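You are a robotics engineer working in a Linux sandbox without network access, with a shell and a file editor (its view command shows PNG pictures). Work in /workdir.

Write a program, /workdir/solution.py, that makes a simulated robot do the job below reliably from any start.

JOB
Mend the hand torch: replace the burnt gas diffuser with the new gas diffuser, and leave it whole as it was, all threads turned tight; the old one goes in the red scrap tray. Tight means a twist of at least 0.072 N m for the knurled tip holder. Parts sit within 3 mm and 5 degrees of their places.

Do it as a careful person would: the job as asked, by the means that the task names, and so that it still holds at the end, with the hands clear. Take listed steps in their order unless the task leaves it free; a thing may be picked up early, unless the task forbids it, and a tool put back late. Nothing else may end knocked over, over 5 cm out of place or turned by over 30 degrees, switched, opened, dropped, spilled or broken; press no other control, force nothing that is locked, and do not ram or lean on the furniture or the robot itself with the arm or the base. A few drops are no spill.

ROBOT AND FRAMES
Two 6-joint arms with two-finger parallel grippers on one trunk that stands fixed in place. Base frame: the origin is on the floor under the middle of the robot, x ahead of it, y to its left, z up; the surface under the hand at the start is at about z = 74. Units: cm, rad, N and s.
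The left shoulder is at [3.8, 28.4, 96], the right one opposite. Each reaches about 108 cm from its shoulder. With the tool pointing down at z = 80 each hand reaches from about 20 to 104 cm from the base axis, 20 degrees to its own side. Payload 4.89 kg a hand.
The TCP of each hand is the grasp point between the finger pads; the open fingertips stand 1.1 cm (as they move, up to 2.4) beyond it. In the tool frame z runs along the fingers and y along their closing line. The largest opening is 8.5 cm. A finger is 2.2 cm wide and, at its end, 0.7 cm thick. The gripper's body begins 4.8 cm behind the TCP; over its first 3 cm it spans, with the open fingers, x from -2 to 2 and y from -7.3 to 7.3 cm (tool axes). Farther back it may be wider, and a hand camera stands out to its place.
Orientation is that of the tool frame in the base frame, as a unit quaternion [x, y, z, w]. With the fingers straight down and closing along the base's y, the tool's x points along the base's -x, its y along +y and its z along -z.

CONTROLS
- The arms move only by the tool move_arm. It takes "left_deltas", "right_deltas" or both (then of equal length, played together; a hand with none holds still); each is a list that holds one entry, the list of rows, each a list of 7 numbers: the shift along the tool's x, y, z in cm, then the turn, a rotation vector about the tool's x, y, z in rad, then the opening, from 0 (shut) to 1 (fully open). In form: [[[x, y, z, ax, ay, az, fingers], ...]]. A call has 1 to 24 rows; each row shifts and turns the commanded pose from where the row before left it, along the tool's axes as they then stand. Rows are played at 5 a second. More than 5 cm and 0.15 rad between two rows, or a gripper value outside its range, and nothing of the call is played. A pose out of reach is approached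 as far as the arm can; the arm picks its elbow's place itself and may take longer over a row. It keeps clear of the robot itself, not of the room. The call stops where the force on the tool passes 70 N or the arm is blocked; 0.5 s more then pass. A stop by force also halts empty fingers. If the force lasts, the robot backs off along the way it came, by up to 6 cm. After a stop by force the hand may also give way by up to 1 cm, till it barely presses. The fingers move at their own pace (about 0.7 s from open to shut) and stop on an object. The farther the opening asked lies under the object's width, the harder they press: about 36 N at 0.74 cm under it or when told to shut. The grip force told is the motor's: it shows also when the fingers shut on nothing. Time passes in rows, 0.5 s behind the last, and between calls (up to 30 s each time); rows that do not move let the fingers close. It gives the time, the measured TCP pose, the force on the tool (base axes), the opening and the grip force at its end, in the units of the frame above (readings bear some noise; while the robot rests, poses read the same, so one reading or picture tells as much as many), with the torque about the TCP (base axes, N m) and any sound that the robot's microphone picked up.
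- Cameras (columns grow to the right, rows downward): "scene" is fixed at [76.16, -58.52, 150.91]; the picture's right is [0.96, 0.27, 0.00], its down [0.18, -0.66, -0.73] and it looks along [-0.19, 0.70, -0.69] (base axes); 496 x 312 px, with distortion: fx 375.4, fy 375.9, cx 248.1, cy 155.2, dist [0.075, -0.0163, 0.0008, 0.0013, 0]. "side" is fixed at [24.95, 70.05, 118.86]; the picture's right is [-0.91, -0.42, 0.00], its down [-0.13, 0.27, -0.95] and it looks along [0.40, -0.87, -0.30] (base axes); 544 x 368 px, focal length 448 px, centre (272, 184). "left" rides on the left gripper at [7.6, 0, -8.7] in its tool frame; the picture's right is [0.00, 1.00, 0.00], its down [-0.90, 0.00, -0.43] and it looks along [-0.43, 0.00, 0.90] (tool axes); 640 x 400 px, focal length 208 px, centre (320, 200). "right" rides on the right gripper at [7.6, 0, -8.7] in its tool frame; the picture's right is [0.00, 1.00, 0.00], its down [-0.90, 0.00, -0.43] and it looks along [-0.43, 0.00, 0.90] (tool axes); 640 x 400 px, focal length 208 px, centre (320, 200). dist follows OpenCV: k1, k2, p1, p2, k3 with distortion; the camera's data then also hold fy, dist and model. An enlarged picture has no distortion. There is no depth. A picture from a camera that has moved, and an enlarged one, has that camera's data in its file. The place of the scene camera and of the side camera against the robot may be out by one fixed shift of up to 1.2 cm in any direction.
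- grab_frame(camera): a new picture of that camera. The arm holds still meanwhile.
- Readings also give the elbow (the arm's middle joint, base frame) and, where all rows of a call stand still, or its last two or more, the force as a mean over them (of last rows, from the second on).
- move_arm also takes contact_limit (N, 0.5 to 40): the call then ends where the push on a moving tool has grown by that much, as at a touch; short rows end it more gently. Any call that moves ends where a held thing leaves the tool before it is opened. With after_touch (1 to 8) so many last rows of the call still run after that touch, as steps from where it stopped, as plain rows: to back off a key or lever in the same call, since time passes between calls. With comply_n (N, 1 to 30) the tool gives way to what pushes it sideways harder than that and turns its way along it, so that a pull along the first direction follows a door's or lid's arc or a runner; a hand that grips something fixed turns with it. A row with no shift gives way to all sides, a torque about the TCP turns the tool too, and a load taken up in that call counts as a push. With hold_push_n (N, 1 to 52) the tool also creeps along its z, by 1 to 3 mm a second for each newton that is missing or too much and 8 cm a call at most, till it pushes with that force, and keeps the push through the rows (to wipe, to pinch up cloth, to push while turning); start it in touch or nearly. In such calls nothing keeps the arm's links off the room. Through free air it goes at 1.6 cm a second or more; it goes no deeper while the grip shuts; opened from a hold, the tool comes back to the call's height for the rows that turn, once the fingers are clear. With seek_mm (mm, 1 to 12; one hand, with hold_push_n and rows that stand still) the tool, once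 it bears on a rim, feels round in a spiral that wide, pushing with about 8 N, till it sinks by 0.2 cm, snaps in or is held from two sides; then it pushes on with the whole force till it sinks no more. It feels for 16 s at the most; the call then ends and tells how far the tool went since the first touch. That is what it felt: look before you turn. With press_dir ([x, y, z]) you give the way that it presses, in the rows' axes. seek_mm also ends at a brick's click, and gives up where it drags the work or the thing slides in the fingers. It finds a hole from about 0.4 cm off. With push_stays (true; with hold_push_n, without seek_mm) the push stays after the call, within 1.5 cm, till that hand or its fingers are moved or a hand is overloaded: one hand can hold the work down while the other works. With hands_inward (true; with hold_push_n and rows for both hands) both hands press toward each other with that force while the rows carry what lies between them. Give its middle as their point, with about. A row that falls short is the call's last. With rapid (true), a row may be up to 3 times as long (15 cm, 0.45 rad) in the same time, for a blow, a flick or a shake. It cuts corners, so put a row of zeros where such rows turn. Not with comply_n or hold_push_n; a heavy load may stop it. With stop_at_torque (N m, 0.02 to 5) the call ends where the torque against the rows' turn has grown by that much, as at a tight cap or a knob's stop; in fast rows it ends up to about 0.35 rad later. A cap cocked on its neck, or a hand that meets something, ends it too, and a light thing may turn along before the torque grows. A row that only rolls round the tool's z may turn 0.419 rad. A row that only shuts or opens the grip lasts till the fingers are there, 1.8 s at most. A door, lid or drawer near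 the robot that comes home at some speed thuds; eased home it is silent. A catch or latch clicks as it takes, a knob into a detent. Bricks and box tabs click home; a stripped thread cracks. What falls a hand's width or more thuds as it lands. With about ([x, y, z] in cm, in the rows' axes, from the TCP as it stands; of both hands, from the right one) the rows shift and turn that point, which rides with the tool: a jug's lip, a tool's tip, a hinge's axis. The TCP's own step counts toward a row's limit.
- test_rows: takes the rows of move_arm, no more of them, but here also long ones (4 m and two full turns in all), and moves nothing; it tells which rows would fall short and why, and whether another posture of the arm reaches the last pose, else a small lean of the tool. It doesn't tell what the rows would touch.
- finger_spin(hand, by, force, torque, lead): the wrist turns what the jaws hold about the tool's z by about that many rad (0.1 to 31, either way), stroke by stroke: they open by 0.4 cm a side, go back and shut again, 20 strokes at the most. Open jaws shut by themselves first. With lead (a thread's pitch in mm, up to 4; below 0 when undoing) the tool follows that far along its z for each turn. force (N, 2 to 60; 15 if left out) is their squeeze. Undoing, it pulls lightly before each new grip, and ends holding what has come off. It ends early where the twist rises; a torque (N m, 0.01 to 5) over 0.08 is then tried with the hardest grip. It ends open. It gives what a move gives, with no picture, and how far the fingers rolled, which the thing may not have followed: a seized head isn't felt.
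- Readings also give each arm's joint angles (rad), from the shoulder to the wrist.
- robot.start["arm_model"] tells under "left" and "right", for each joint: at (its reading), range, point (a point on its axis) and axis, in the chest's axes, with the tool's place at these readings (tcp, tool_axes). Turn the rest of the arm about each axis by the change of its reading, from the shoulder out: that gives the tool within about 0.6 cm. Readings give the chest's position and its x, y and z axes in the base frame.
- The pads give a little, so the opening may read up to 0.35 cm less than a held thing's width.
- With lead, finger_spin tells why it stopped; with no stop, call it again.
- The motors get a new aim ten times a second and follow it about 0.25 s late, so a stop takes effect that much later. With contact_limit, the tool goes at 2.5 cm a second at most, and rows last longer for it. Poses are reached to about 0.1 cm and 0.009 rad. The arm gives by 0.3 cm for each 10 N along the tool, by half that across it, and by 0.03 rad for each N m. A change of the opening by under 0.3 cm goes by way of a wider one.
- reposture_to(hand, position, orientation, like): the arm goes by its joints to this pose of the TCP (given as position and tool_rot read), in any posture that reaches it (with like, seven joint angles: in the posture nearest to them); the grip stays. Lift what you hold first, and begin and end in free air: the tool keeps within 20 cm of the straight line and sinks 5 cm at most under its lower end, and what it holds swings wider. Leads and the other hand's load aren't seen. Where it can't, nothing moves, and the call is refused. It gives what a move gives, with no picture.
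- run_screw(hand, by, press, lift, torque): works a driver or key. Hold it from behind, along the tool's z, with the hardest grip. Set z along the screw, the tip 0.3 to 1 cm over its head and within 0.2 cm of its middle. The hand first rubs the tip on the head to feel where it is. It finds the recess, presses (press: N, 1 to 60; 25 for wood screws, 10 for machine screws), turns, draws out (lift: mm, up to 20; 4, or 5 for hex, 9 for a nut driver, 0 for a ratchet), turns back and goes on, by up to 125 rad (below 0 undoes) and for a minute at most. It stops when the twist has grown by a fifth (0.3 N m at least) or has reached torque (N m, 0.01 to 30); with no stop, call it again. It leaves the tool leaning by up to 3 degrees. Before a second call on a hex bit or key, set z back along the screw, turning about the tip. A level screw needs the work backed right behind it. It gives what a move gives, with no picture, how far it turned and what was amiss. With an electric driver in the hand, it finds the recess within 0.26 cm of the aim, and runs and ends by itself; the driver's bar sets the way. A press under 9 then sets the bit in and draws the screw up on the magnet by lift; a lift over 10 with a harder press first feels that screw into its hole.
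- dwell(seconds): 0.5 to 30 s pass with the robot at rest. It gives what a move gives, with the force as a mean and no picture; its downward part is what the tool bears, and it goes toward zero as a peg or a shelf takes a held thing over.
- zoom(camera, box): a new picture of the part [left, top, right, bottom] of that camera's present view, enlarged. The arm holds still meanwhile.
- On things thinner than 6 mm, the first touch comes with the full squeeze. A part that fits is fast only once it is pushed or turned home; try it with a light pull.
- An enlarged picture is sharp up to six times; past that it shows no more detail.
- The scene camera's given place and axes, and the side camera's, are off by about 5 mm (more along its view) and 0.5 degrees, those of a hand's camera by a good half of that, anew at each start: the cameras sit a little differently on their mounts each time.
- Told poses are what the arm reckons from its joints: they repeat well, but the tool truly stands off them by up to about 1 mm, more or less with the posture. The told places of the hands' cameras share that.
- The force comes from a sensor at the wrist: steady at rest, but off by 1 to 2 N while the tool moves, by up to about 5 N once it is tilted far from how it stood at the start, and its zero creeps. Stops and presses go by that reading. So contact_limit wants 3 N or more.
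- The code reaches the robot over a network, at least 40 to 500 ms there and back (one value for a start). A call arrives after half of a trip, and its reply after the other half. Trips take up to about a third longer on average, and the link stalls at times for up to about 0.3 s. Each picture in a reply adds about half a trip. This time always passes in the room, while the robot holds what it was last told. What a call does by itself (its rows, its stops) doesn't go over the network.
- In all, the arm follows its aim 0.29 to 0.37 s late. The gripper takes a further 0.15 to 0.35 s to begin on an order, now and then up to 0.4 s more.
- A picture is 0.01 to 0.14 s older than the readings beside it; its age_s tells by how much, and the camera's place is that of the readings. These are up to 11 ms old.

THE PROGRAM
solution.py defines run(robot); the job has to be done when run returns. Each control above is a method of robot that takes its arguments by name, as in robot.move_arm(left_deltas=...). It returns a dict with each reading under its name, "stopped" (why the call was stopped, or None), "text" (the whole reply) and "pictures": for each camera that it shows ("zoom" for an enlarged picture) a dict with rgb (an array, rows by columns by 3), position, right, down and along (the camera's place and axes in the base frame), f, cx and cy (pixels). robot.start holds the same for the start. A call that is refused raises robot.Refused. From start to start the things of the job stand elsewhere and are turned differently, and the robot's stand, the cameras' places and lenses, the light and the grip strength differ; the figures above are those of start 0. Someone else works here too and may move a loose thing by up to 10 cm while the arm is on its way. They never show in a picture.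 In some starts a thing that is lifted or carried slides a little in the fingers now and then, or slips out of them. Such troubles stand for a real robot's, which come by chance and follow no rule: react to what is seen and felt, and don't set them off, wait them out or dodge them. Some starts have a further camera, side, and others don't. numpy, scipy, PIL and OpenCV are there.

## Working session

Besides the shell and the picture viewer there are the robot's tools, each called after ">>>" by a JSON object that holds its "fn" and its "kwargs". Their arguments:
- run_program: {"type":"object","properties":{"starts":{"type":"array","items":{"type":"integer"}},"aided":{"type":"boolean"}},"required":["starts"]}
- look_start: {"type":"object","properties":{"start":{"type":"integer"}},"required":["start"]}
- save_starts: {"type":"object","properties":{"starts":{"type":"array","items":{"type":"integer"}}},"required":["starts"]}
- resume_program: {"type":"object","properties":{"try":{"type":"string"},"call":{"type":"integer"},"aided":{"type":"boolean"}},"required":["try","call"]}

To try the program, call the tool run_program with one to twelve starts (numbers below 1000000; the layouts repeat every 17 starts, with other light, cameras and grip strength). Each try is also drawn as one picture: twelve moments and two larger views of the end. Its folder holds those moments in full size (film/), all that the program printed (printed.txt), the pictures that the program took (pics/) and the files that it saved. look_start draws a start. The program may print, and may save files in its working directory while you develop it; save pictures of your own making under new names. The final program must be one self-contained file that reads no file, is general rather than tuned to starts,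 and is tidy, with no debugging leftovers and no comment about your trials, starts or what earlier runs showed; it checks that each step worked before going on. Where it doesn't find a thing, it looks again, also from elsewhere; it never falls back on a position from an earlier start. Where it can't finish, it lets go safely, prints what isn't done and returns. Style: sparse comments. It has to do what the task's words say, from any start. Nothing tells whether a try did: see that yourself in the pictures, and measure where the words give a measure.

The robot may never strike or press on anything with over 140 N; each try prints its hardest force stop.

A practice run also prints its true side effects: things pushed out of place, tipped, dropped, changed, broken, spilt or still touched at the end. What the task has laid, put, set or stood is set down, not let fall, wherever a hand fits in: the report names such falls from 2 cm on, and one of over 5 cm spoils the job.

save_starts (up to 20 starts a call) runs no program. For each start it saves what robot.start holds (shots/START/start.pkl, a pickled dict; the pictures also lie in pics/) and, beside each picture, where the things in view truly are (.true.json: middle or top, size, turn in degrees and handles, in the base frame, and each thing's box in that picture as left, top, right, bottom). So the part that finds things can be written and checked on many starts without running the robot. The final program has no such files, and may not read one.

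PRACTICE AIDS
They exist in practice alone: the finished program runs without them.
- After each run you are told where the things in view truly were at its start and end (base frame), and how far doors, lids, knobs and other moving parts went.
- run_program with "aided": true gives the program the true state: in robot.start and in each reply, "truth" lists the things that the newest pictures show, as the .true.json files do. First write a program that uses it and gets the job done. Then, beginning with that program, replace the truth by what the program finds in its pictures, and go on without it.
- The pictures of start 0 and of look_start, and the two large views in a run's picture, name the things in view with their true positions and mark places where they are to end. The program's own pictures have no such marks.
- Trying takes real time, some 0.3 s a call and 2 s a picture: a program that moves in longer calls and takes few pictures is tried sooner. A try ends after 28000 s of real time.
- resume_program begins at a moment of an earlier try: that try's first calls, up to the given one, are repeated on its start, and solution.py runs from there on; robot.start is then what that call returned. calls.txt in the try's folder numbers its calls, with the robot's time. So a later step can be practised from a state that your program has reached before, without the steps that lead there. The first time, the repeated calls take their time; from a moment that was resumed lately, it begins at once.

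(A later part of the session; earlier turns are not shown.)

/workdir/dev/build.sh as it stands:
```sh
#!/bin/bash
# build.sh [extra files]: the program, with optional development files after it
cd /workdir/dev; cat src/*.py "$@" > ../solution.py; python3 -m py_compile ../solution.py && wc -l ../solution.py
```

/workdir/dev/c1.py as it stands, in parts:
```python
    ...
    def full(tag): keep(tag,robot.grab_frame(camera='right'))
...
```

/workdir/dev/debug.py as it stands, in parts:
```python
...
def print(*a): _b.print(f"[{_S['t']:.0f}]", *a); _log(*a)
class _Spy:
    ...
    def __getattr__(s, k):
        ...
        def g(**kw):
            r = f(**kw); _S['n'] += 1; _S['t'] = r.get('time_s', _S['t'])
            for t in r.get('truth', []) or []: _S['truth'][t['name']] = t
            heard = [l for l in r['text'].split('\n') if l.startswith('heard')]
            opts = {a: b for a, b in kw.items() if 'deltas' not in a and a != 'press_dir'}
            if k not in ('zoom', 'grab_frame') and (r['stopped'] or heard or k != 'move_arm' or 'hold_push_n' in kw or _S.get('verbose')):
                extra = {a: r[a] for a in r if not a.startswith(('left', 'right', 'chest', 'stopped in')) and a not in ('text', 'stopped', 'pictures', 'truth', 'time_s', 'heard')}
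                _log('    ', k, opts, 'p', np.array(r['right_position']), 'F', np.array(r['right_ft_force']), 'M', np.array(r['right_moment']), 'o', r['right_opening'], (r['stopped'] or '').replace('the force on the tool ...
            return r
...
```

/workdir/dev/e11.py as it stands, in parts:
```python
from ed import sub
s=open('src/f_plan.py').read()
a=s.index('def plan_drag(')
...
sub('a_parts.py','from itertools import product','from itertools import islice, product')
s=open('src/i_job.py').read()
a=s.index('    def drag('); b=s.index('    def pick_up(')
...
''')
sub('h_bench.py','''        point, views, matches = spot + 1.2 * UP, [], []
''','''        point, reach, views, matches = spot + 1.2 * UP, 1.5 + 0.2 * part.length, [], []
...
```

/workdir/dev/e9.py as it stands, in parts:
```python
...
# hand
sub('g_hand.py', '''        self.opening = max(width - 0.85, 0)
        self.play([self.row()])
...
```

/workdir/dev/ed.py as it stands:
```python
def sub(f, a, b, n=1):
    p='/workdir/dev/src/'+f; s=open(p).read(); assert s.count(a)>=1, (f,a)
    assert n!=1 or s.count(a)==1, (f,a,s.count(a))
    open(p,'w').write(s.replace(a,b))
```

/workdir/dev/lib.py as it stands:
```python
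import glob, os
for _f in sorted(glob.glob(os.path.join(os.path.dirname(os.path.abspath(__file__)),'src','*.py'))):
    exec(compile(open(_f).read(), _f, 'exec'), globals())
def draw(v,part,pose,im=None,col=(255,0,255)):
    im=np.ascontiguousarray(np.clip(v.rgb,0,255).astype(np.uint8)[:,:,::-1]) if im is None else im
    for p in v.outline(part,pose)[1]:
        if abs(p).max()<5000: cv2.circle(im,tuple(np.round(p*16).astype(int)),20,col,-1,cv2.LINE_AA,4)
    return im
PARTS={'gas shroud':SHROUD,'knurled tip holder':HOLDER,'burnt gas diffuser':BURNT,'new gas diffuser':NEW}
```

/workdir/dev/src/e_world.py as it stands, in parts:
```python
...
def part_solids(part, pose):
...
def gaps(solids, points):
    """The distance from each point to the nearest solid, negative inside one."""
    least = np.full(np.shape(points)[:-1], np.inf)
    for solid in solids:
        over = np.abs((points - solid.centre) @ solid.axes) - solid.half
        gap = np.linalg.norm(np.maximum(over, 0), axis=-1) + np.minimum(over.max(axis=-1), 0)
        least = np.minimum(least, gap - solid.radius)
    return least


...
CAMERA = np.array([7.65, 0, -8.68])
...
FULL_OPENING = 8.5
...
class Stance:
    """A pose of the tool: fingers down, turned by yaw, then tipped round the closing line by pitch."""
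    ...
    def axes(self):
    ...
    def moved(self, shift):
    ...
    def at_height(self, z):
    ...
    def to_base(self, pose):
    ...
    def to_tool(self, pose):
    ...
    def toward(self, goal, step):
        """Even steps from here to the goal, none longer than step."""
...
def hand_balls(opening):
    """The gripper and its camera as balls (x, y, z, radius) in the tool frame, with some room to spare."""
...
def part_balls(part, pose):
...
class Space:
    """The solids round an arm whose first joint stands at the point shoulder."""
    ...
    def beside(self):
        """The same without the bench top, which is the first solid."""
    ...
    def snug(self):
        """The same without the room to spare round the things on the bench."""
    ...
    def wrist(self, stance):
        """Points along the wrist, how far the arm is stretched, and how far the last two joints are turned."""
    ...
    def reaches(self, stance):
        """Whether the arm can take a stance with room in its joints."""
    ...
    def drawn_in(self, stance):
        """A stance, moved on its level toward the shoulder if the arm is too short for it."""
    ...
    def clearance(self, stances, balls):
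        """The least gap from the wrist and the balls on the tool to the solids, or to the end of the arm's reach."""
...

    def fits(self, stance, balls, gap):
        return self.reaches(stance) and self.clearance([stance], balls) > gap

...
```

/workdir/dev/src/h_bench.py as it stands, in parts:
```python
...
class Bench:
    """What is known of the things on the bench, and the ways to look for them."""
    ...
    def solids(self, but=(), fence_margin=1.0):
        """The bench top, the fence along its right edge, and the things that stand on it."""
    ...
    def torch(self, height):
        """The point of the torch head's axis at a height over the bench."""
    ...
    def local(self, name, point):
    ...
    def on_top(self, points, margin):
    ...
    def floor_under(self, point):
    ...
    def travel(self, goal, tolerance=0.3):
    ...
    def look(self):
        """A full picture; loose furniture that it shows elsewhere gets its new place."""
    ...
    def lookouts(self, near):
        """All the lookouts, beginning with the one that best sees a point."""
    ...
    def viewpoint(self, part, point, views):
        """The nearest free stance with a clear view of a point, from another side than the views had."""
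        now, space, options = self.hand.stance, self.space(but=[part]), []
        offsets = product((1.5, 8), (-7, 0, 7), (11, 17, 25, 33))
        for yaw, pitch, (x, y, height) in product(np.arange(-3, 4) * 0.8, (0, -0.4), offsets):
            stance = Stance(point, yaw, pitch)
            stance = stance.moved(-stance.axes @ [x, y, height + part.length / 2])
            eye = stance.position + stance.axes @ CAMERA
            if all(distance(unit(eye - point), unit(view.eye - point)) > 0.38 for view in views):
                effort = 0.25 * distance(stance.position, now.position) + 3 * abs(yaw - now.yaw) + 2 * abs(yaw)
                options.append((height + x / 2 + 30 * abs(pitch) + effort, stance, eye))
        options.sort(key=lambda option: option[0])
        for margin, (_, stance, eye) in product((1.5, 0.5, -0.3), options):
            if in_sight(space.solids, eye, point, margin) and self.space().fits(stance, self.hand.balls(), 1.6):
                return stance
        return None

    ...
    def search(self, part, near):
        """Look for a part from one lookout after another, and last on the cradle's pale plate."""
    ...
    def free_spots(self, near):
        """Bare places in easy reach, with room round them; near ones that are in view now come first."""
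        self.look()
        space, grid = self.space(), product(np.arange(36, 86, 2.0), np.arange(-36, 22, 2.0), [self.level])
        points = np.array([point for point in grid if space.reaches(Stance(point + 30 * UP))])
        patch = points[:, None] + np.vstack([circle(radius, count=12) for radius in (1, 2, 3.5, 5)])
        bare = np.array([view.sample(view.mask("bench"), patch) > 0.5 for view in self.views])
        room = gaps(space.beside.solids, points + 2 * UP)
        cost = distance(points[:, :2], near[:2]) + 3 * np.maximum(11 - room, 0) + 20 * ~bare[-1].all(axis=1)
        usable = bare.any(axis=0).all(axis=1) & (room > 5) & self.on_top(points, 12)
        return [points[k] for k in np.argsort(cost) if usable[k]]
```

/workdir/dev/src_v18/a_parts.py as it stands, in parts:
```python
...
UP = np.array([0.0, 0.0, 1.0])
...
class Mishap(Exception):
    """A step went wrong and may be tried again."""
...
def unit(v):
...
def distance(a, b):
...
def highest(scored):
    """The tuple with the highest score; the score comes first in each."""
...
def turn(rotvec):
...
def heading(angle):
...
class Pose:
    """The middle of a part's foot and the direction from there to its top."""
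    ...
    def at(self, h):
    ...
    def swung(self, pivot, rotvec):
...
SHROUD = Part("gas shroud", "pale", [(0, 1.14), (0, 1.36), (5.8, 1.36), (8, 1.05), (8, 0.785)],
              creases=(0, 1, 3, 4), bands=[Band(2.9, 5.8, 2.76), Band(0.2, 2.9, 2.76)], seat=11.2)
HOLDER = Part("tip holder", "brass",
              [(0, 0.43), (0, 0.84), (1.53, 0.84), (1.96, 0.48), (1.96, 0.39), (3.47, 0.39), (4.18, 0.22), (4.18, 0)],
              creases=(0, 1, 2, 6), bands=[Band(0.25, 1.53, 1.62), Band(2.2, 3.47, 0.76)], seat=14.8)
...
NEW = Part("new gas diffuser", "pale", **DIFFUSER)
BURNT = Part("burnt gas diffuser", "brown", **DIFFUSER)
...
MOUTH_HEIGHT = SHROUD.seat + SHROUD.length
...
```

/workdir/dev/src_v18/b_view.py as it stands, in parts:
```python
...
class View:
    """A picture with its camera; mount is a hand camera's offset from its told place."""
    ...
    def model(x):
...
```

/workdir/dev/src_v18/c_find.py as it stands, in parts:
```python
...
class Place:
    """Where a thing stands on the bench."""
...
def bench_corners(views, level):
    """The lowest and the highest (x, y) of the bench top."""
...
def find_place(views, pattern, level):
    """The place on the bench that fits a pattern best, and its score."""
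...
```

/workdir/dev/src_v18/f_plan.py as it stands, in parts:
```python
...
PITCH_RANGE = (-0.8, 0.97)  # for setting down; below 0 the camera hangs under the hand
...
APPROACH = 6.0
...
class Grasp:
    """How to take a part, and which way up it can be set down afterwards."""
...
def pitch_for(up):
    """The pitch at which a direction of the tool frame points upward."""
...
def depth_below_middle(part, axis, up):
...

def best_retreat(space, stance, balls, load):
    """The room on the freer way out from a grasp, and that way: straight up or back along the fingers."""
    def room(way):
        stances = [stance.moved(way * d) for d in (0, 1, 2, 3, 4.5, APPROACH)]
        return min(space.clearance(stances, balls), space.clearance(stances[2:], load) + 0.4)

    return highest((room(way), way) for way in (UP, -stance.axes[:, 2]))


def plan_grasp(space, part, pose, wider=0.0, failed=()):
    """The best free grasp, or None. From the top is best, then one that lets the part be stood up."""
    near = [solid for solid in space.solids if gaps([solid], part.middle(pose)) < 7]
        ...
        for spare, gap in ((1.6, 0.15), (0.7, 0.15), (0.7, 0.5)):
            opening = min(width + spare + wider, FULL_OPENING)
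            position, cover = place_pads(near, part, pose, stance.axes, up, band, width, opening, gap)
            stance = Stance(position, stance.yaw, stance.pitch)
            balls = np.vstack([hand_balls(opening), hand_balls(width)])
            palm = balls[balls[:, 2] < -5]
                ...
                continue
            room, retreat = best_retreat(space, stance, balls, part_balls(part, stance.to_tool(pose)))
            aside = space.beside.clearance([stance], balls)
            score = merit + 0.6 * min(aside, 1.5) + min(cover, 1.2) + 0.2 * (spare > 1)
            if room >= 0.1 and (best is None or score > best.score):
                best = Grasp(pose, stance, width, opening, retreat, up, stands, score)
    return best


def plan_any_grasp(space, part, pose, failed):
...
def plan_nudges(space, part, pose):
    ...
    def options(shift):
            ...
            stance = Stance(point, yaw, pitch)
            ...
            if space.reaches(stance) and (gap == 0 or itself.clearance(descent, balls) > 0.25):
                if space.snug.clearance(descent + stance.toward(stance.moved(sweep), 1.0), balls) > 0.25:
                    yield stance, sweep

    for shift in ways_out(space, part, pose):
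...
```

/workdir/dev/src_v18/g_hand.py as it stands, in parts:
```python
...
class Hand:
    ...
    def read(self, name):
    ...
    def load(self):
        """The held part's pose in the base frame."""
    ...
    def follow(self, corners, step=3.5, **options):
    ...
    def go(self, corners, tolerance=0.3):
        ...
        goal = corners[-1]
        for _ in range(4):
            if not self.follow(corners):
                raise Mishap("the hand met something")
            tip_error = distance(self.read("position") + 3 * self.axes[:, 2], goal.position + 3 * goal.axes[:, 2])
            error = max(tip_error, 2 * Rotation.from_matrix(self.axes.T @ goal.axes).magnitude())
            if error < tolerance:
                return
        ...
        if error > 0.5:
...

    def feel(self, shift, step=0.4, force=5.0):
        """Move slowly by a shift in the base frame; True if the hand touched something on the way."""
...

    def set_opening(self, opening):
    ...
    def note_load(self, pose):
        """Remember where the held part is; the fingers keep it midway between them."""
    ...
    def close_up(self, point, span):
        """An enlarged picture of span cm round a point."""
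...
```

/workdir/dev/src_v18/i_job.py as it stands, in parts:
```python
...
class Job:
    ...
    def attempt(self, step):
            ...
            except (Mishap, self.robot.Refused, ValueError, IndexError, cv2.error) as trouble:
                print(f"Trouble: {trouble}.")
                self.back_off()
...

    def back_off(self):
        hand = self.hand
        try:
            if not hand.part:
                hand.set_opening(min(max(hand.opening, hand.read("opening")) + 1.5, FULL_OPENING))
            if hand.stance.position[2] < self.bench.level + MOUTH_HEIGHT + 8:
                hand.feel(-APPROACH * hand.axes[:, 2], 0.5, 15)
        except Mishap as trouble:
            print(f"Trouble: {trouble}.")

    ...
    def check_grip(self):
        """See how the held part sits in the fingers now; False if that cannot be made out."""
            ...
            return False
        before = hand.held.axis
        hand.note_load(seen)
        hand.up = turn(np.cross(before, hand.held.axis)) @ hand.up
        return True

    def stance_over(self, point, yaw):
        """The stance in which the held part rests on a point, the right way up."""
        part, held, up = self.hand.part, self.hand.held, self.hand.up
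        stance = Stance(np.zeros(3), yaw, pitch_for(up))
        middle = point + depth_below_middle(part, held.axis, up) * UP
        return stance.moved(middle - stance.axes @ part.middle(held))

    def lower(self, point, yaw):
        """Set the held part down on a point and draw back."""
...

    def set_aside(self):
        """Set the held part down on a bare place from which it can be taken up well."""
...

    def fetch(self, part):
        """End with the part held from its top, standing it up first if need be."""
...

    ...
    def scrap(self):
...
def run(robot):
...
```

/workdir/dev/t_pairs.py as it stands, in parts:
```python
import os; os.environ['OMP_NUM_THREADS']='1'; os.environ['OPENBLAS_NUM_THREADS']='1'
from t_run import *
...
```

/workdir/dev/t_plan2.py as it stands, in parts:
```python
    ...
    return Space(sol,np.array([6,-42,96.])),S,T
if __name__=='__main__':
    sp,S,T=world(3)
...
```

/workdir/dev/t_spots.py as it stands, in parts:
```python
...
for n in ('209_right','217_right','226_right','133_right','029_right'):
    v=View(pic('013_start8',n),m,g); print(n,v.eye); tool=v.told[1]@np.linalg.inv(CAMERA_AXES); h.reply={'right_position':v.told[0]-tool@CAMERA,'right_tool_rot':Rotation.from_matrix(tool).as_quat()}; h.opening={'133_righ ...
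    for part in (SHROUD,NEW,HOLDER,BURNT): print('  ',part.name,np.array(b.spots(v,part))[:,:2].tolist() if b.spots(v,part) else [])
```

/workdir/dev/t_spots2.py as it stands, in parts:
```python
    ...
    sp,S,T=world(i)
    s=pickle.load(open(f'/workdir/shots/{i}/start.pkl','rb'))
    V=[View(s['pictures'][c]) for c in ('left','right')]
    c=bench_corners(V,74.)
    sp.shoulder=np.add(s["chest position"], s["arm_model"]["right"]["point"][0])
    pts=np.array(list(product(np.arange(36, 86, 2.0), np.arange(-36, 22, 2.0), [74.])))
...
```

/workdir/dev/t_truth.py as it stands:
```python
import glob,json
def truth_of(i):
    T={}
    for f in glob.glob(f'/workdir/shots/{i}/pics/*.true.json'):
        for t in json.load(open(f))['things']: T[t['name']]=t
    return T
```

```bash
cd /workdir/dev; cp -r src src_v19; cat > /tmp/e.py <<'EOF'
import sys; sys.path.insert(0,'/workdir/dev')
from ed import sub
s=open('/workdir/dev/src/e_world.py').read()
i=s.index('    def fits(self, stance, balls, gap):')
s=s[:i]+'''    def room(self, corners, balls):
        return min(self.clearance([a] + a.toward(b, 1.5), balls) for a, b in zip(corners, corners[1:]))

    def gap_to_keep(self, end, balls):
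        """On the way to or from a tight place, the hand may come about as near to things as it is there."""
        return np.clip(self.clearance([end], balls) - 0.3, -3, 0.5)

    def way_up(self, end, balls):
        """The room to spare, 0 at most, in rising from a stance; and how far the hand first draws back for it."""
        ways, gap = [], self.gap_to_keep(end, balls)
        for back in (0, 4, 8, 12):
            corner = end.moved(-back * end.axes[:, 2])
            spare = self.room([end, corner, self.drawn_in(corner.moved(15 * UP))], balls) - gap
            ways.append((min(spare, 0), [corner] if back else []))
            if spare >= 0:
                break
        return highest(ways)

    def open_above(self, stance, balls):
        return self.way_up(stance, balls)[0] > -0.2

    def fits(self, stance, balls, gap):
        return self.reaches(stance) and self.clearance([stance], balls) > gap and self.open_above(stance, balls)

    def route(self, start, goal, balls):
        """Corners from start to goal: straight, over the top, or turning in the middle of the arm's range."""
        if self.room([start, goal], balls) > 1.5:
            return [goal]
        (_, outward), (entry, inward) = self.way_up(start, balls), self.way_up(goal, balls)
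        ends, routes = [(outward or [start])[0], (inward or [goal])[0]], []
        for detour, rise in product((False, True), (0, 3, 6, 10, 15, 21, 28)):
            z = max(end.position[2] for end in ends) + rise
            first, last = tops = [self.drawn_in(end.at_height(z)) for end in ends]
            way = [first, *[Stance(self.middle, end.yaw, end.pitch).at_height(z) for end in ends if detour], last]
            spare = min(self.room(way, balls) - 1.5,
                        *(self.room([end, top], balls) - self.gap_to_keep(end, balls) for end, top in zip(ends, tops)))
            routes.append((spare - 0.3 * detour if spare < 0 else 0, outward + way + inward + [goal]))
            if spare >= 0:
                break
        spare, corners = highest(routes)
        if spare < -1.2 or entry < -0.6:
            raise Mishap("there is no free way for the hand")
        return corners
'''
open('/workdir/dev/src/e_world.py','w').write(s)

sub('f_plan.py','''def best_retreat(space, stance, balls, load):
    """The room on the freer way out from a grasp, and that way: straight up or back along the fingers."""
    def room(way):
        stances = [stance.moved(way * d) for d in (0, 1, 2, 3, 4.5, APPROACH)]
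        return min(space.clearance(stances, balls), space.clearance(stances[2:], load) + 0.4)

    return highest((room(way), way) for way in (UP, -stance.axes[:, 2]))
''','''def best_retreat(space, stance, balls, load):
    """The freer way out from a grasp, straight up or back along the fingers; None if neither is free."""
    def room(way):
        stances = [stance.moved(way * d) for d in (0, 1, 2, 3, 4.5, APPROACH)]
        return min(space.clearance(stances, balls), space.clearance(stances[2:], load) + 0.4)

    for gap, way in ranked((room(way), way) for way in (UP, -stance.axes[:, 2])):
        if gap >= 0.1 and space.open_above(stance.moved(APPROACH * way), np.vstack([balls, load])):
            return way
    return None
''')
sub('f_plan.py','''            room, retreat = best_retreat(space, stance, balls, part_balls(part, stance.to_tool(pose)))
            aside = space.beside.clearance([stance], balls)
            score = merit + 0.6 * min(aside, 1.5) + min(cover, 1.2) + 0.2 * (spare > 1)
            if room >= 0.1 and (best is None or score > best.score):
                best = Grasp(pose, stance, width, opening, retreat, up, stands, score)
''','''            aside = space.beside.clearance([stance], balls)
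            score = merit + 0.6 * min(aside, 1.5) + min(cover, 1.2) + 0.2 * (spare > 1)
            if best is None or score > best.score:
                retreat = best_retreat(space, stance, balls, part_balls(part, stance.to_tool(pose)))
                if retreat is not None:
                    best = Grasp(pose, stance, width, opening, retreat, up, stands, score)
''')
sub('f_plan.py','''                if space.snug.clearance(descent + stance.toward(stance.moved(sweep), 1.0), balls) > 0.25:
                    yield stance, sweep
''','''                path = descent + stance.toward(stance.moved(sweep), 1.0)
                if space.snug.clearance(path, balls) > 0.25 and space.snug.open_above(descent[-1], balls):
                    yield stance, sweep
''')
sub('g_hand.py','''        for _ in range(4):
            if not self.follow(corners):
                raise Mishap("the hand met something")
''','''        for _ in range(4):
            way = [self.stance] + corners
            if not self.follow(corners):
                self.retrace(way)
                raise Mishap("the hand met something")
''')
sub('g_hand.py','''    def feel(self, shift''','''    def retrace(self, way):
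        """Go back to the corner of a way that the hand passed last."""
        def offset(leg):
            return min(np.linalg.norm([*(stance.position - here.position), *(10 * stance.axes - 10 * here.axes).flat])
                       for stance in leg[0].toward(leg[1], 1.0))

        here = self.stance
        self.follow([min(zip(way, way[1:]), key=offset)[0]])

    def feel(self, shift''')
sub('i_job.py','''        hand = self.hand
        try:
            if not hand.part:
                hand.set_opening(min(max(hand.opening, hand.read("opening")) + 1.5, FULL_OPENING))
            if hand.stance.position[2] < self.bench.level + MOUTH_HEIGHT + 8:
                hand.feel(-APPROACH * hand.axes[:, 2], 0.5, 15)
''','''        """Open empty fingers, and draw a low hand back or up, whichever is freer."""
        hand, stance, space = self.hand, self.hand.stance, self.bench.space()
        try:
            if not hand.part:
                hand.set_opening(min(max(hand.opening, hand.read("opening")) + 1.5, FULL_OPENING))
            if stance.position[2] < self.bench.level + MOUTH_HEIGHT + 8:
                _, shift = highest((space.room([stance.moved(shift / 3), stance.moved(shift)], hand.balls()), shift)
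                                   for shift in (-APPROACH * stance.axes[:, 2], APPROACH * UP))
                hand.feel(shift, 0.5, 15)
''')
sub('i_job.py','''        before = hand.held.axis
        hand.note_load(seen)
        hand.up = turn(np.cross(before, hand.held.axis)) @ hand.up
        return True
''','''        before = hand.held.axis
        hand.note_load(seen)
        swing = np.cross(before, hand.held.axis)
        pitch = np.clip(pitch_for(turn(swing) @ hand.up), *PITCH_RANGE)
        hand.up = np.array([np.sin(pitch), 0, -np.cos(pitch)])
        if abs(swing[1]) > 0.12:
            raise Mishap(f"the {part.name} has swung in the fingers")
        return True
''')
sub('i_job.py','''        """The stance in which the held part rests on a point, the right way up."""
        part, held, up = self.hand.part, self.hand.held, self.hand.up
        stance = Stance(np.zeros(3), yaw, pitch_for(up))
        middle = point + depth_below_middle(part, held.axis, up) * UP
        return stance.moved(middle - stance.axes @ part.middle(held))
''','''        """The stance in which the held part rests on a point the right way up, or is as low as the hand allows."""
        part, held, up = self.hand.part, self.hand.held, self.hand.up
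        stance, balls = Stance(np.zeros(3), yaw, pitch_for(up)), hand_balls(self.hand.width)
        x, y, z = stance.axes @ part.middle(held)
        height = max(depth_below_middle(part, held.axis, up) - z, *(balls[:, 3] - balls[:, :3] @ stance.axes[2]))
        return stance.moved(point + [-x, -y, height])
''')
s=open('/workdir/dev/src/i_job.py').read()
i=s.index('    def set_aside(self):'); j=s.index('    def fetch(self, part):')
s=s[:i]+'''    def resting_places(self, space):
        """(point, yaw) for the ways to set the held part down on the bare bench; the best first."""
        hand, balls = self.hand, hand_balls(self.hand.width + 1.4)
        yaws = sorted(np.arange(-6, 8) * 0.4, key=lambda yaw: abs(yaw) + 0.3 * abs(yaw - hand.stance.yaw))
        for point, yaw in product(self.bench.free_spots(hand.stance.position), yaws):
            stance = self.stance_over(point, yaw)
            stances = [stance, stance.moved(APPROACH * unit(UP - stance.axes[:, 2]))]
            if space.beside.clearance(stances, balls) > 2.5 and space.fits(stance.moved(0.4 * UP), balls, 0):
                yield point, yaw

    def set_aside(self):
        """Set the held part down on a bare place, if possible on one from which it can be taken up well."""
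        hand, bench, passed = self.hand, self.bench, []
        bench.look()
        space = bench.space()
        for point, yaw in islice(self.resting_places(space), 200):
            pose = self.stance_over(point, yaw).to_base(hand.held)
            grasps = (plan_grasp(space, hand.part, pose.swung(point, by * UP)) for by in (-0.2, 0.2))
            if all(grasp and (grasp.stands or pose.axis[2] < -0.9) for grasp in grasps):
                return self.lower(point, yaw)
            passed.append((point, yaw))
        if not passed:
            bench.travel(bench.lookouts(hand.stance.position)[1])
            raise Mishap(f"there is no bare place for the {hand.part.name}")
        return self.lower(*passed[0])

'''+s[j:]
open('/workdir/dev/src/i_job.py','w').write(s)
sub('h_bench.py','''room round them; near ones that are in view now come first."""
        self.look()
''','''room round them; near ones that the last look showed come first."""
''')
EOF
python3 /tmp/e.py; python3 t_300.py | tail -4; awk 'length>120{print FILENAME": "FNR}' src/*.py
python3 - <<'EOF'
import re,glob,numpy as np
for f in sorted(glob.glob('/workdir/runs/03[3-7]_*/log.txt')):
    for l in open(f):
        m=re.search(r' held (.*?) 0\.\d+ prior.*axis \[(.*?)\] was \[(.*?)\]',l)
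        if m:
            a,b=(np.array(x.split(),float) for x in m.groups()[1:])
            if abs(np.cross(a,b)[1])>0.04: print(f.split('/')[3],m.group(1),a,b)
EOF
```

```text
Grasp(pose=Pose(foot=array([74.53, -3.91, 75.45]), axis=array([0.53, 0.85, 0.03])), stance=Stance(position=array([74.88, -3.36, 77.38]), yaw=np.float64(1.013255212114548), pitch=-0.5), width=1.62, opening=2.3200000000000003, retreat=array([0., 0., 1.]), up=array([-0.45,  0.  , -0.89]), stands=False, score=np.float64(2.4398185824851146))
goal Stance(position=array([74.88, -3.36, 83.38]), yaw=np.float64(1.013255212114548), pitch=-0.5) {'top': 6.94, 'fence': 19.33, 'cradle': 0.49, 'tray': 10.47, 'peg': 8.32, 'leaf': 14.0, 'shroud': 5.7}
Grasp(pose=Pose(foot=array([74.58, -3.93, 75.51]), axis=array([0.52, 0.86, 0.  ])), stance=Stance(position=array([74.88, -3.43, 77.38]), yaw=np.float64(1.0269638704927742), pitch=-0.5), width=1.62, opening=2.3200000000000003, retreat=array([0., 0., 1.]), up=array([-0.48,  0.  , -0.88]), stands=False, score=np.float64(2.4765597845266965))
goal Stance(position=array([74.88, -3.43, 83.38]), yaw=np.float64(1.0269638704927742), pitch=-0.5) {'top': 6.94, 'fence': 19.19, 'cradle': 0.55, 'tray': 10.52, 'peg': 8.32, 'leaf': 13.97, 'shroud': 5.68}
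037_start300 tip holder [0.23 0.01 0.97] [ 0.7  -0.    0.71]
```

```bash
cd /workdir/dev; nproc; cat > fake.py <<'EOF'
"""Offline kinematic stand-in: random loose-part poses, ideal vision, every path checked against the model."""
import os
os.environ['OMP_NUM_THREADS']='1'; os.environ['OPENBLAS_NUM_THREADS']='1'
import lib, pickle, sys, time, io, contextlib, traceback
from lib import *
from t_truth import truth_of
cv2.setNumThreads(1)
np.set_printoptions(precision=2,suppress=True,linewidth=200)
def layouts():
    if os.path.exists('layouts.pkl'): return pickle.load(open('layouts.pkl','rb'))
    out=[]
    for i in range(17):
        s=pickle.load(open(f'/workdir/shots/{i}/start.pkl','rb')); T=truth_of(i)
        V=[View(s['pictures'][c]) for c in ('left','right')]
        pl={n:find_place(V,f[0],74.)[0] for n,f in Bench.FURNITURE.items()}
        pl['cradle']=Place(np.array([*T['gas shroud']['centre'][:2],74.]),np.pi/2)
        out.append(({n:(p.origin,p.yaw) for n,p in pl.items()},bench_corners(V,74.)))
    pickle.dump(out,open('layouts.pkl','wb')); return out
L=layouts()
class Refused(Exception): pass
class FakeView:
    def __init__(s,eye): s.eye=eye
    def mask(s,c): return None
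    def sample(s,m,p): return np.ones(p.shape[:-1])
class Robot:
    Refused=Refused
    def __init__(s,stance):
        s.p,s.R,s.yaw,s.o,s.f=stance.position.copy(),stance.axes,stance.yaw,8.5,0.
        s.held=None; s.bad=[]; s.t=0
        s.start=dict(s.reply(None),**{'chest position':[0,0,96],'arm_model':{'right':{'point':[[6,-42,0]]}}})
    def stance(s):
        yaw=np.arctan2(-s.R[0,1],s.R[1,1]); yaw+=2*np.pi*np.round((s.yaw-yaw)/(2*np.pi)); s.yaw=yaw
        return Stance(s.p.copy(),yaw,np.arctan2(s.R[2,0],-s.R[2,2]))
    def reply(s,stopped):
        return {'right_position':s.p.copy(),'right_tool_rot':Rotation.from_matrix(s.R).as_quat(),'right_joint angles':[s.stance().yaw,0,0,0,0,0,0],'right_opening':s.o,'right_grasp_force':s.f,'stopped':stopped,'text':''}
    def lowest(s,pose):
        h=np.array([q[0] for q in s.part.profile]); r=np.array([q[1] for q in s.part.profile])
        return (pose.foot[2]+h*pose.axis[2]-r*np.sqrt(max(1-pose.axis[2]**2,0))).min()
    def settle(s,pose):
        m=s.part.middle(pose); z=s.bench.floor_under(m)[2]; fall=s.lowest(pose)-z
        if fall>1.5: s.bad.append(f'fall {fall:.1f}')
        if pose.axis[2]>0.985 or (pose.axis[2]<-0.985 and s.part is not HOLDER): ax=np.sign(pose.axis[2])*UP; m[2]=z+s.part.length/2
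        else: ax=unit(pose.axis*[1,1,0]+1e-6); m[2]=z+s.part.radius
        s.pose=Pose(m-s.part.length/2*ax,ax)
    def move_arm(s,right_deltas,contact_limit=None,**k):
        for row in right_deltas[0]:
            row=np.array(row); want=row[6]*8.5; s.t+=0.2
            assert np.linalg.norm(row[:3])<=5 and np.linalg.norm(row[3:6])<=0.15
            st=s.stance()
            if s.held is not None and want>s.o+0.1: s.settle(st.to_base(s.held)); s.held=None; s.f=0
            if s.held is None:
                if s.width and want<s.width<s.o+.01 and distance(s.part.middle(s.pose),s.p)<5:
                    s.o,s.f,s.held=s.width,25,st.to_tool(s.gripped); s.width=None
                    if s.rng.random()<s.p_swing:
                        s.swing=(s.rng.uniform(-.7,.7),s.rng.uniform(0,.25*s.part.length))
                else: s.o=want
            n=int(max(np.linalg.norm(row[:3])/(0.1 if contact_limit else 0.8),np.linalg.norm(row[3:6])/.04))+1
            p0,R0=s.p.copy(),s.R.copy()
            for i in range(1,n+1):
                prev=s.p,s.R
                s.p,s.R=p0+R0@row[:3]*i/n,R0@turn(row[3:6]*i/n); st=s.stance()
                balls=hand_balls(s.o); sp=s.space
                if s.held is None and not contact_limit: sp=Space(sp.solids+part_solids(s.part,s.pose),sp.shoulder)
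                pts=st.position+balls[:,:3]@st.axes.T
                w,stretch,bend,roll=sp.wrist(st)
                near=[q for q in sp.solids if gaps([q],st.position)<45]
                g=min((gaps(near,pts)-balls[:,3]).min(),(gaps(near,w)-6).min())
                if s.held is not None:
                    pose=st.to_base(s.held); pb=part_balls(s.part,pose)
                    gl=min((gaps(near[2:],pb[:,:3])-pb[:,3]).min()+.45 if near[2:] else 9, s.lowest(pose)-s.bench.floor_under(s.part.middle(pose))[2])
                    down=(s.R@row[:3])[2]<-0.01
                    if contact_limit and down and gl<0: return s.reply('touch')
                    if gl<-0.45: s.note('load',gl,st)
                if contact_limit and g<-0.45: s.p,s.R=prev; return s.reply('touch')
                if g<-0.4: s.note('hand',g,st)
                if stretch>82 or bend>1.2 or roll>3.08: s.note(f'joints {stretch:.1f} {bend:.2f} {roll:.2f}',0,st)
        if s.nudged is not None and contact_limit==15 and abs((s.R@np.array(right_deltas[0][0][:3]))[2])<0.01:
            s.settle(s.pose.moved(s.nudged)); s.nudged=None
        return s.reply(None)
    def note(s,what,g,st):
        who=[f.name for f in traceback.extract_stack() if 'src/' in f.filename and f.name not in('play','follow','attempt','<lambda>')][-4:]
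        key=what.split()[0]+' '+'>'.join(who)
        old=s.notes.get(key)
        if old is None or g<old[0]: s.notes[key]=(g,what,st.position,round(st.yaw,2),round(st.pitch,2))
def case(seed,verbose=False):
    rng=np.random.default_rng(seed); places,corners=L[seed%17]
    part=[HOLDER,NEW,SHROUD,HOLDER,BURNT][rng.integers(5)]
    T=places['cradle'][0]
    r=Robot(Stance(T+[0,0,26])); job=Job(r); b=job.bench; hand=job.hand
    b.places={n:Place(o.copy(),y) for n,(o,y) in places.items()}; b.corners=corners.copy()
    r.bench,r.part,r.rng,r.width,r.swing,r.nudged,r.notes,r.p_swing=b,part,rng,None,None,None,{},0.35
    other=SHROUD if part is not SHROUD else None
    if other:
        b.views=[FakeView(None)]; b.poses[other]=Pose(b.free_spots(T)[0],UP)
    r.space=Space(b.solids(fence_margin=-1),b.shoulder)
    while True:
        xy=T+np.array([*rng.normal(0,rng.choice([4,8,16]),2),0]); spot=b.floor_under(xy)
        ax=heading(rng.uniform(0,6.283)) if rng.random()<.85 else UP*(1 if part is HOLDER else rng.choice([-1,1]))
        m=spot+UP*(part.radius if ax[2]==0 else part.length/2); pose=Pose(m-part.length/2*ax,ax); pb=part_balls(part,pose)
        if (gaps(r.space.solids[2:],pb[:,:3])-pb[:,3]).min()>-0.45*(ax[2]!=0)-.02 and b.on_top(m,6) and distance(m[:2],b.shoulder[:2])<88 and b.local('leaflet',m)[0]<0: break
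    r.pose=pose; b.poses[part]=pose
    hand.close_up=lambda p,s: FakeView(hand.stance.position+hand.axes@CAMERA)
    def look(): b.views=[FakeView(None)]
    b.look=look; job.find_tray=lambda: b.travel(Stance(b.places['tray'].to_base([0,0,20])-[4,0,0]))
    def locate(part,near):
        views=[]; point=part.middle(r.pose)
        for _ in range(2):
            st=b.viewpoint(part,point,views)
            if st is None: raise Mishap('no viewpoint')
            b.travel(st); views.append(hand.close_up(point,5))
        b.poses[part]=r.pose; return r.pose
    b.locate=locate
    grip=hand.grip
    def g(part,pose,width,up=-UP): r.width,r.gripped=width,pose; return grip(part,pose,width,up)
    hand.grip=g
    nudge=job.nudge
    def nd(st,shift): r.nudged=shift*0.7; log.write('nudge\n'); nudge(st,shift)
    job.nudge=nd
    def fit_held(view,part,pose,axes):
        st=r.stance(); p=st.to_base(r.held)
        if r.swing:
            p=p.swung(p.at(part.band.middle),r.swing[0]*st.axes[:,1]).moved(-r.swing[1]*UP); r.swing=None; r.held=st.to_tool(p)
        return p
    lib.fit_held=fit_held; lib.edge_support=lambda *a:1.; lib.likeness=lambda *a:1.; lib.refine=lambda v,p,q:q
    def step():
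        if part is BURNT: return job.scrap()
        job.fetch(part); hand.up=hand.held.axis; hover=1+.4*part.length
        b.travel(job.stance_over(b.torch(MOUTH_HEIGHT+1+hover),0)); job.check_grip()
    log=io.StringIO(); t0=time.process_time(); ok='ok'
    with contextlib.redirect_stdout(log):
        try: job.attempt(step)
        except GiveUp: ok='GIVEUP'
        except Exception: ok='CRASH '+traceback.format_exc()
    from collections import Counter
    msgs=dict(Counter(l.replace('Trouble: ','').replace(part.name,'*') for l in log.getvalue().split('\n') if l))
    return dict(seed=seed,ok=ok,part=part.name,rel=part.middle(pose)-T,axis=pose.axis,msgs=msgs,notes=r.notes,bad=r.bad,cpu=round(time.process_time()-t0),t=round(r.t))
if __name__=='__main__':
    from multiprocessing import Pool
    seeds=range(int(sys.argv[1]),int(sys.argv[2])) if sys.argv[1]!='s' else [int(a) for a in sys.argv[2:]]
    n=0
    with Pool(os.cpu_count()) as pool:
        for x in pool.imap_unordered(case,seeds):
            n+=1
            if x['ok']!='ok' or x['notes'] or x['bad'] or sum(v for k,v in x['msgs'].items() if 'swung' not in k and k!='nudge')>0 or x['cpu']>100 or sys.argv[1]=='s':
                print(x['seed'],x['ok'],x['part'],x['rel'],x['axis'],x['msgs'],x['bad'],'cpu',x['cpu'],flush=True)
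                for k,v in x['notes'].items(): print('      ',k,round(v[0],2),*v[1:],flush=True)
    print('done',n)
EOF
time python3 fake.py s 0 1 2 3 4 5 6 7
```

```text
2
0 ok burnt gas diffuser [10.43  7.58  0.98] [ 0.92 -0.4   0.  ] {} [] cpu 1
2 ok burnt gas diffuser [-5.21 12.38  0.98] [-0.55 -0.84  0.  ] {} [] cpu 8
3 ok burnt gas diffuser [-10.22   1.67   0.98] [0.83 0.56 0.  ] {} [] cpu 2
4 ok tip holder [-2.8  26.62  0.84] [-0.78 -0.62  0.  ] {} [] cpu 3
1 ok gas shroud [6.57 2.64 4.  ] [-0. -0. -1.] {} [] cpu 15
5 ok tip holder [ 2.18 -9.87  0.84] [ 0.99 -0.16  0.  ] {} [] cpu 7
6 ok gas shroud [-11.71   6.34   4.4 ] [-0. -0. -1.] {'the * has swung in the fingers.': 2} [] cpu 8
7 ok burnt gas diffuser [  5.56 -10.75   0.98] [-0.72 -0.69  0.  ] {} [] cpu 5
done 8
real	1m40.348s
user	1m54.568s
sys	0m2.727s
```

```bash
cd /workdir/dev
timeout 560 python3 fake.py 8 150 > /tmp/fake1.txt 2>&1; cat /tmp/fake1.txt
```

```text
34 ok tip holder [0.23 1.35 1.44] [ 0.97 -0.22  0.  ] {'there is no free way for the hand.': 1} [] cpu 15
36 ok new gas diffuser [-1.15 -1.05  1.58] [-0.41 -0.91  0.  ] {} [] cpu 3
       hand fetch>take>pick_up>set_opening -0.62 hand [70.85 -6.05 93.58] 0.0 0.0
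       hand take>pick_up>travel>go -0.62 hand [70.85 -6.05 94.33] 0.0 0.0
56 ok new gas diffuser [2.91 8.32 1.58] [-0.07  1.    0.  ] {'the * has swung in the fingers.': 1} [] cpu 22
       hand fetch>take>pick_up>set_opening -0.46 hand [67.84 -5.64 92.74] 2.4 -0.4
       hand take>pick_up>travel>go -0.46 hand [67.84 -5.64 93.49] 2.4 -0.4
```

```bash
cd /workdir/dev; cat > /tmp/e.py <<'EOF'
import sys; sys.path.insert(0,'/workdir/dev')
from ed import sub
sub('h_bench.py','''        options.sort(key=lambda option: option[0])
''','''        options.sort(key=lambda option: option[0])
        balls = np.vstack([self.hand.balls(), hand_balls(0)])
''')
sub('h_bench.py','''self.space().fits(stance, self.hand.balls(), 1.6)''','''self.space().fits(stance, balls, 1.6)''')
s=open('fake.py').read()
s=s.replace('''                balls=hand_balls(s.o); sp=s.space
''','''                s.budget-=(np.linalg.norm(row[:3])+30*np.linalg.norm(row[3:6]))/n
                if s.budget>0 and s.o==s.o_seen and s.held is s.h_seen: continue
                s.o_seen,s.h_seen,gl=s.o,s.held,9
                balls=hand_balls(s.o); sp=s.space
''').replace("near=[q for q in sp.solids if gaps([q],st.position)<45]","near=sp.solids")
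s=s.replace('''g=min((gaps(near,pts)-balls[:,3]).min(),(gaps(near,w)-6).min())''','''g=(gaps(near,np.vstack([pts,w]))-np.r_[balls[:,3],[6]*len(w)]).min()''')
s=s.replace('''                if g<-0.4: s.note''','''                s.budget=min(g,gl,4)+0.01
                if g<-0.4: s.note''').replace("s.held=None; s.bad=[]; s.t=0","s.held=None; s.bad=[]; s.t=0; s.budget=0; s.o_seen=s.h_seen=None")
s=s.replace("            n+=1\n","            n+=1\n            if n%50==0: print('..',n,flush=True)\n")
open('fake.py','w').write(s)
EOF
python3 /tmp/e.py; (python3 fake.py 30 700 > /tmp/fake2.txt 2>&1 &) ; sleep 575; cat /tmp/fake2.txt
```

```text
34 ok tip holder [0.23 1.35 1.44] [ 0.97 -0.22  0.  ] {'there is no free way for the hand.': 1} [] cpu 16
69 GIVEUP tip holder [ 2.71 21.29  0.84] [-0.99  0.15  0.  ] {'nudge': 1, 'no viewpoint.': 12} [] cpu 60
```

```bash
cd /workdir/dev; cat /tmp/fake2.txt; top -bn1 | head -12; python3 - <<'EOF'
import cProfile,pstats,fake
cProfile.run('fake.case(5);fake.case(1)','/tmp/prof')
pstats.Stats('/tmp/prof').sort_stats('cumtime').print_stats(22)
EOF
```

```text
34 ok tip holder [0.23 1.35 1.44] [ 0.97 -0.22  0.  ] {'there is no free way for the hand.': 1} [] cpu 16
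69 GIVEUP tip holder [ 2.71 21.29  0.84] [-0.99  0.15  0.  ] {'nudge': 1, 'no viewpoint.': 12} [] cpu 60
top - 21:47:32 up 14:23,  0 users,  load average: 2.00, 1.97, 1.81
Tasks: 81 total, 3 running, 78 sleep, 0 d-sleep, 0 stopped, 0 zombie
%Cpu(s): 95.5 us,  4.5 sy,  0.0 ni,  0.0 id,  0.0 wa,  0.0 hi,  0.0 si,  0.0 st 
MiB Mem :   3984.7 total,   3574.0 free,    418.2 used,    232.9 buff/cache     
MiB Swap:      0.0 total,      0.0 free,      0.0 used.   3566.5 avail Mem 

  PID USER      PR  NI    VIRT    RES    SHR S  %CPU  %MEM     TIME+ COMMAND
 9118 agent     20   0  384764  64192  15696 R  98.6   1.6   9:12.35 python3.13
 9117 agent     20   0  385952  66220  15696 R  93.6   1.6   9:16.94 python3.13
    1 root      10 -10   66632  13988   9916 S   0.0   0.3   3:13.39 process_a+
    2 root      20   0       0      0      0 S   0.0   0.0   0:00.01 kthreadd
    3 root      20   0       0      0      0 S   0.0   0.0   0:00.00 pool_work+
Wed Dec 23 21:48:13 2026    /tmp/prof

         5448690 function calls (5446477 primitive calls) in 39.902 seconds

   Ordered by: cumulative time
   List reduced from 290 to 22 due to restriction <22>

   ncalls  tottime  percall  cumtime  percall filename:lineno(function)
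        1    0.000    0.000   39.940   39.940 {built-in method builtins.exec}
        1    0.000    0.000   39.939   39.939 <string>:1(<module>)
        2    0.002    0.001   39.939   19.970 /workdir/dev/fake.py:89(case)
        2    0.000    0.000   39.514   19.757 /workdir/dev/src/i_job.py:26(attempt)
        2    0.000    0.000   39.513   19.757 /workdir/dev/fake.py:129(step)
        2    0.000    0.000   39.223   19.612 /workdir/dev/src/i_job.py:164(fetch)
       24    0.368    0.015   33.233    1.385 /workdir/dev/src/f_plan.py:91(plan_grasp)
        6    0.000    0.000   24.994    4.166 /workdir/dev/src/i_job.py:215(take)
        6    0.001    0.000   24.994    4.166 /workdir/dev/src/i_job.py:80(pick_up)
        6    0.000    0.000   24.014    4.002 /workdir/dev/src/i_job.py:63(find_grasp)
        6    0.001    0.000   22.175    3.696 /workdir/dev/src/f_plan.py:125(plan_any_grasp)
     1080    2.334    0.002   21.677    0.020 /workdir/dev/src/f_plan.py:34(place_pads)
     4115    6.787    0.002   21.457    0.005 /workdir/dev/src/e_world.py:69(gaps)
        4    0.000    0.000   14.229    3.557 /workdir/dev/src/i_job.py:148(set_aside)
   244785   14.057    0.000   14.057    0.000 {method 'reduce' of 'numpy.ufunc' objects}
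     4044    0.003    0.000   11.154    0.003 {built-in method builtins.all}
       30    0.000    0.000   11.065    0.369 /workdir/dev/src/i_job.py:156(<genexpr>)
       30    0.002    0.000   11.065    0.369 /workdir/dev/src/i_job.py:155(<genexpr>)
    69619    0.100    0.000    9.449    0.000 {method 'max' of 'numpy.ndarray' objects}
     1790    0.171    0.000    7.413    0.004 /workdir/dev/src/e_world.py:199(clearance)
    17076    1.438    0.000    7.211    0.000 /workdir/dev/src/e_world.py:173(wrist)
```

```bash
cd /workdir/dev; pkill -f fake.py; cat > /tmp/e.py <<'EOF'
import sys; sys.path.insert(0,'/workdir/dev')
from ed import sub
sub('e_world.py','''    least = np.full(np.shape(points)[:-1], np.inf)
    for solid in solids:
        over = np.abs((points - solid.centre) @ solid.axes) - solid.half
        gap = np.linalg.norm(np.maximum(over, 0), axis=-1) + np.minimum(over.max(axis=-1), 0)
        least = np.minimum(least, gap - solid.radius)
    return least
''','''    columns = np.reshape(points, (-1, 3)).T.copy()
    least = np.full(columns.shape[1], np.inf)
    for solid in solids:
        over = np.abs(solid.axes.T @ (columns - solid.centre[:, None])) - solid.half[:, None]
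        gap = np.linalg.norm(np.maximum(over, 0), axis=0) + np.minimum(over.max(axis=0), 0)
        least = np.minimum(least, gap - solid.radius)
    return least.reshape(np.shape(points)[:-1])
''')
EOF
python3 /tmp/e.py; python3 - <<'EOF'
import cProfile,pstats,fake
cProfile.run('fake.case(5);fake.case(1)','/tmp/prof')
pstats.Stats('/tmp/prof').sort_stats('tottime').print_stats(12)
EOF
```

```text
Wed Dec 23 21:48:46 2026    /tmp/prof

         5477495 function calls (5475282 primitive calls) in 15.058 seconds

   Ordered by: internal time
   List reduced from 292 to 12 due to restriction <12>

   ncalls  tottime  percall  cumtime  percall filename:lineno(function)
     4115    2.502    0.001    4.314    0.001 /workdir/dev/src/e_world.py:69(gaps)
     1080    1.404    0.001    6.574    0.006 /workdir/dev/src/f_plan.py:34(place_pads)
     2160    1.290    0.001    1.290    0.001 /workdir/dev/src/f_plan.py:46(under_pads)
   244785    1.192    0.000    1.192    0.000 {method 'reduce' of 'numpy.ufunc' objects}
   101190    0.866    0.000    0.866    0.000 {built-in method numpy.array}
    17076    0.739    0.000    3.651    0.000 /workdir/dev/src/e_world.py:174(wrist)
       24    0.382    0.016   11.940    0.498 /workdir/dev/src/f_plan.py:91(plan_grasp)
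    61375    0.349    0.000    0.460    0.000 /workdir/dev/src/e_world.py:100(axes)
```

```bash
cd /workdir/dev; ./build.sh debug.py; (python3 fake.py 60 500 > /tmp/fake2.txt 2>&1 &) ; sleep 2
```

```text
1786 ../solution.py
```

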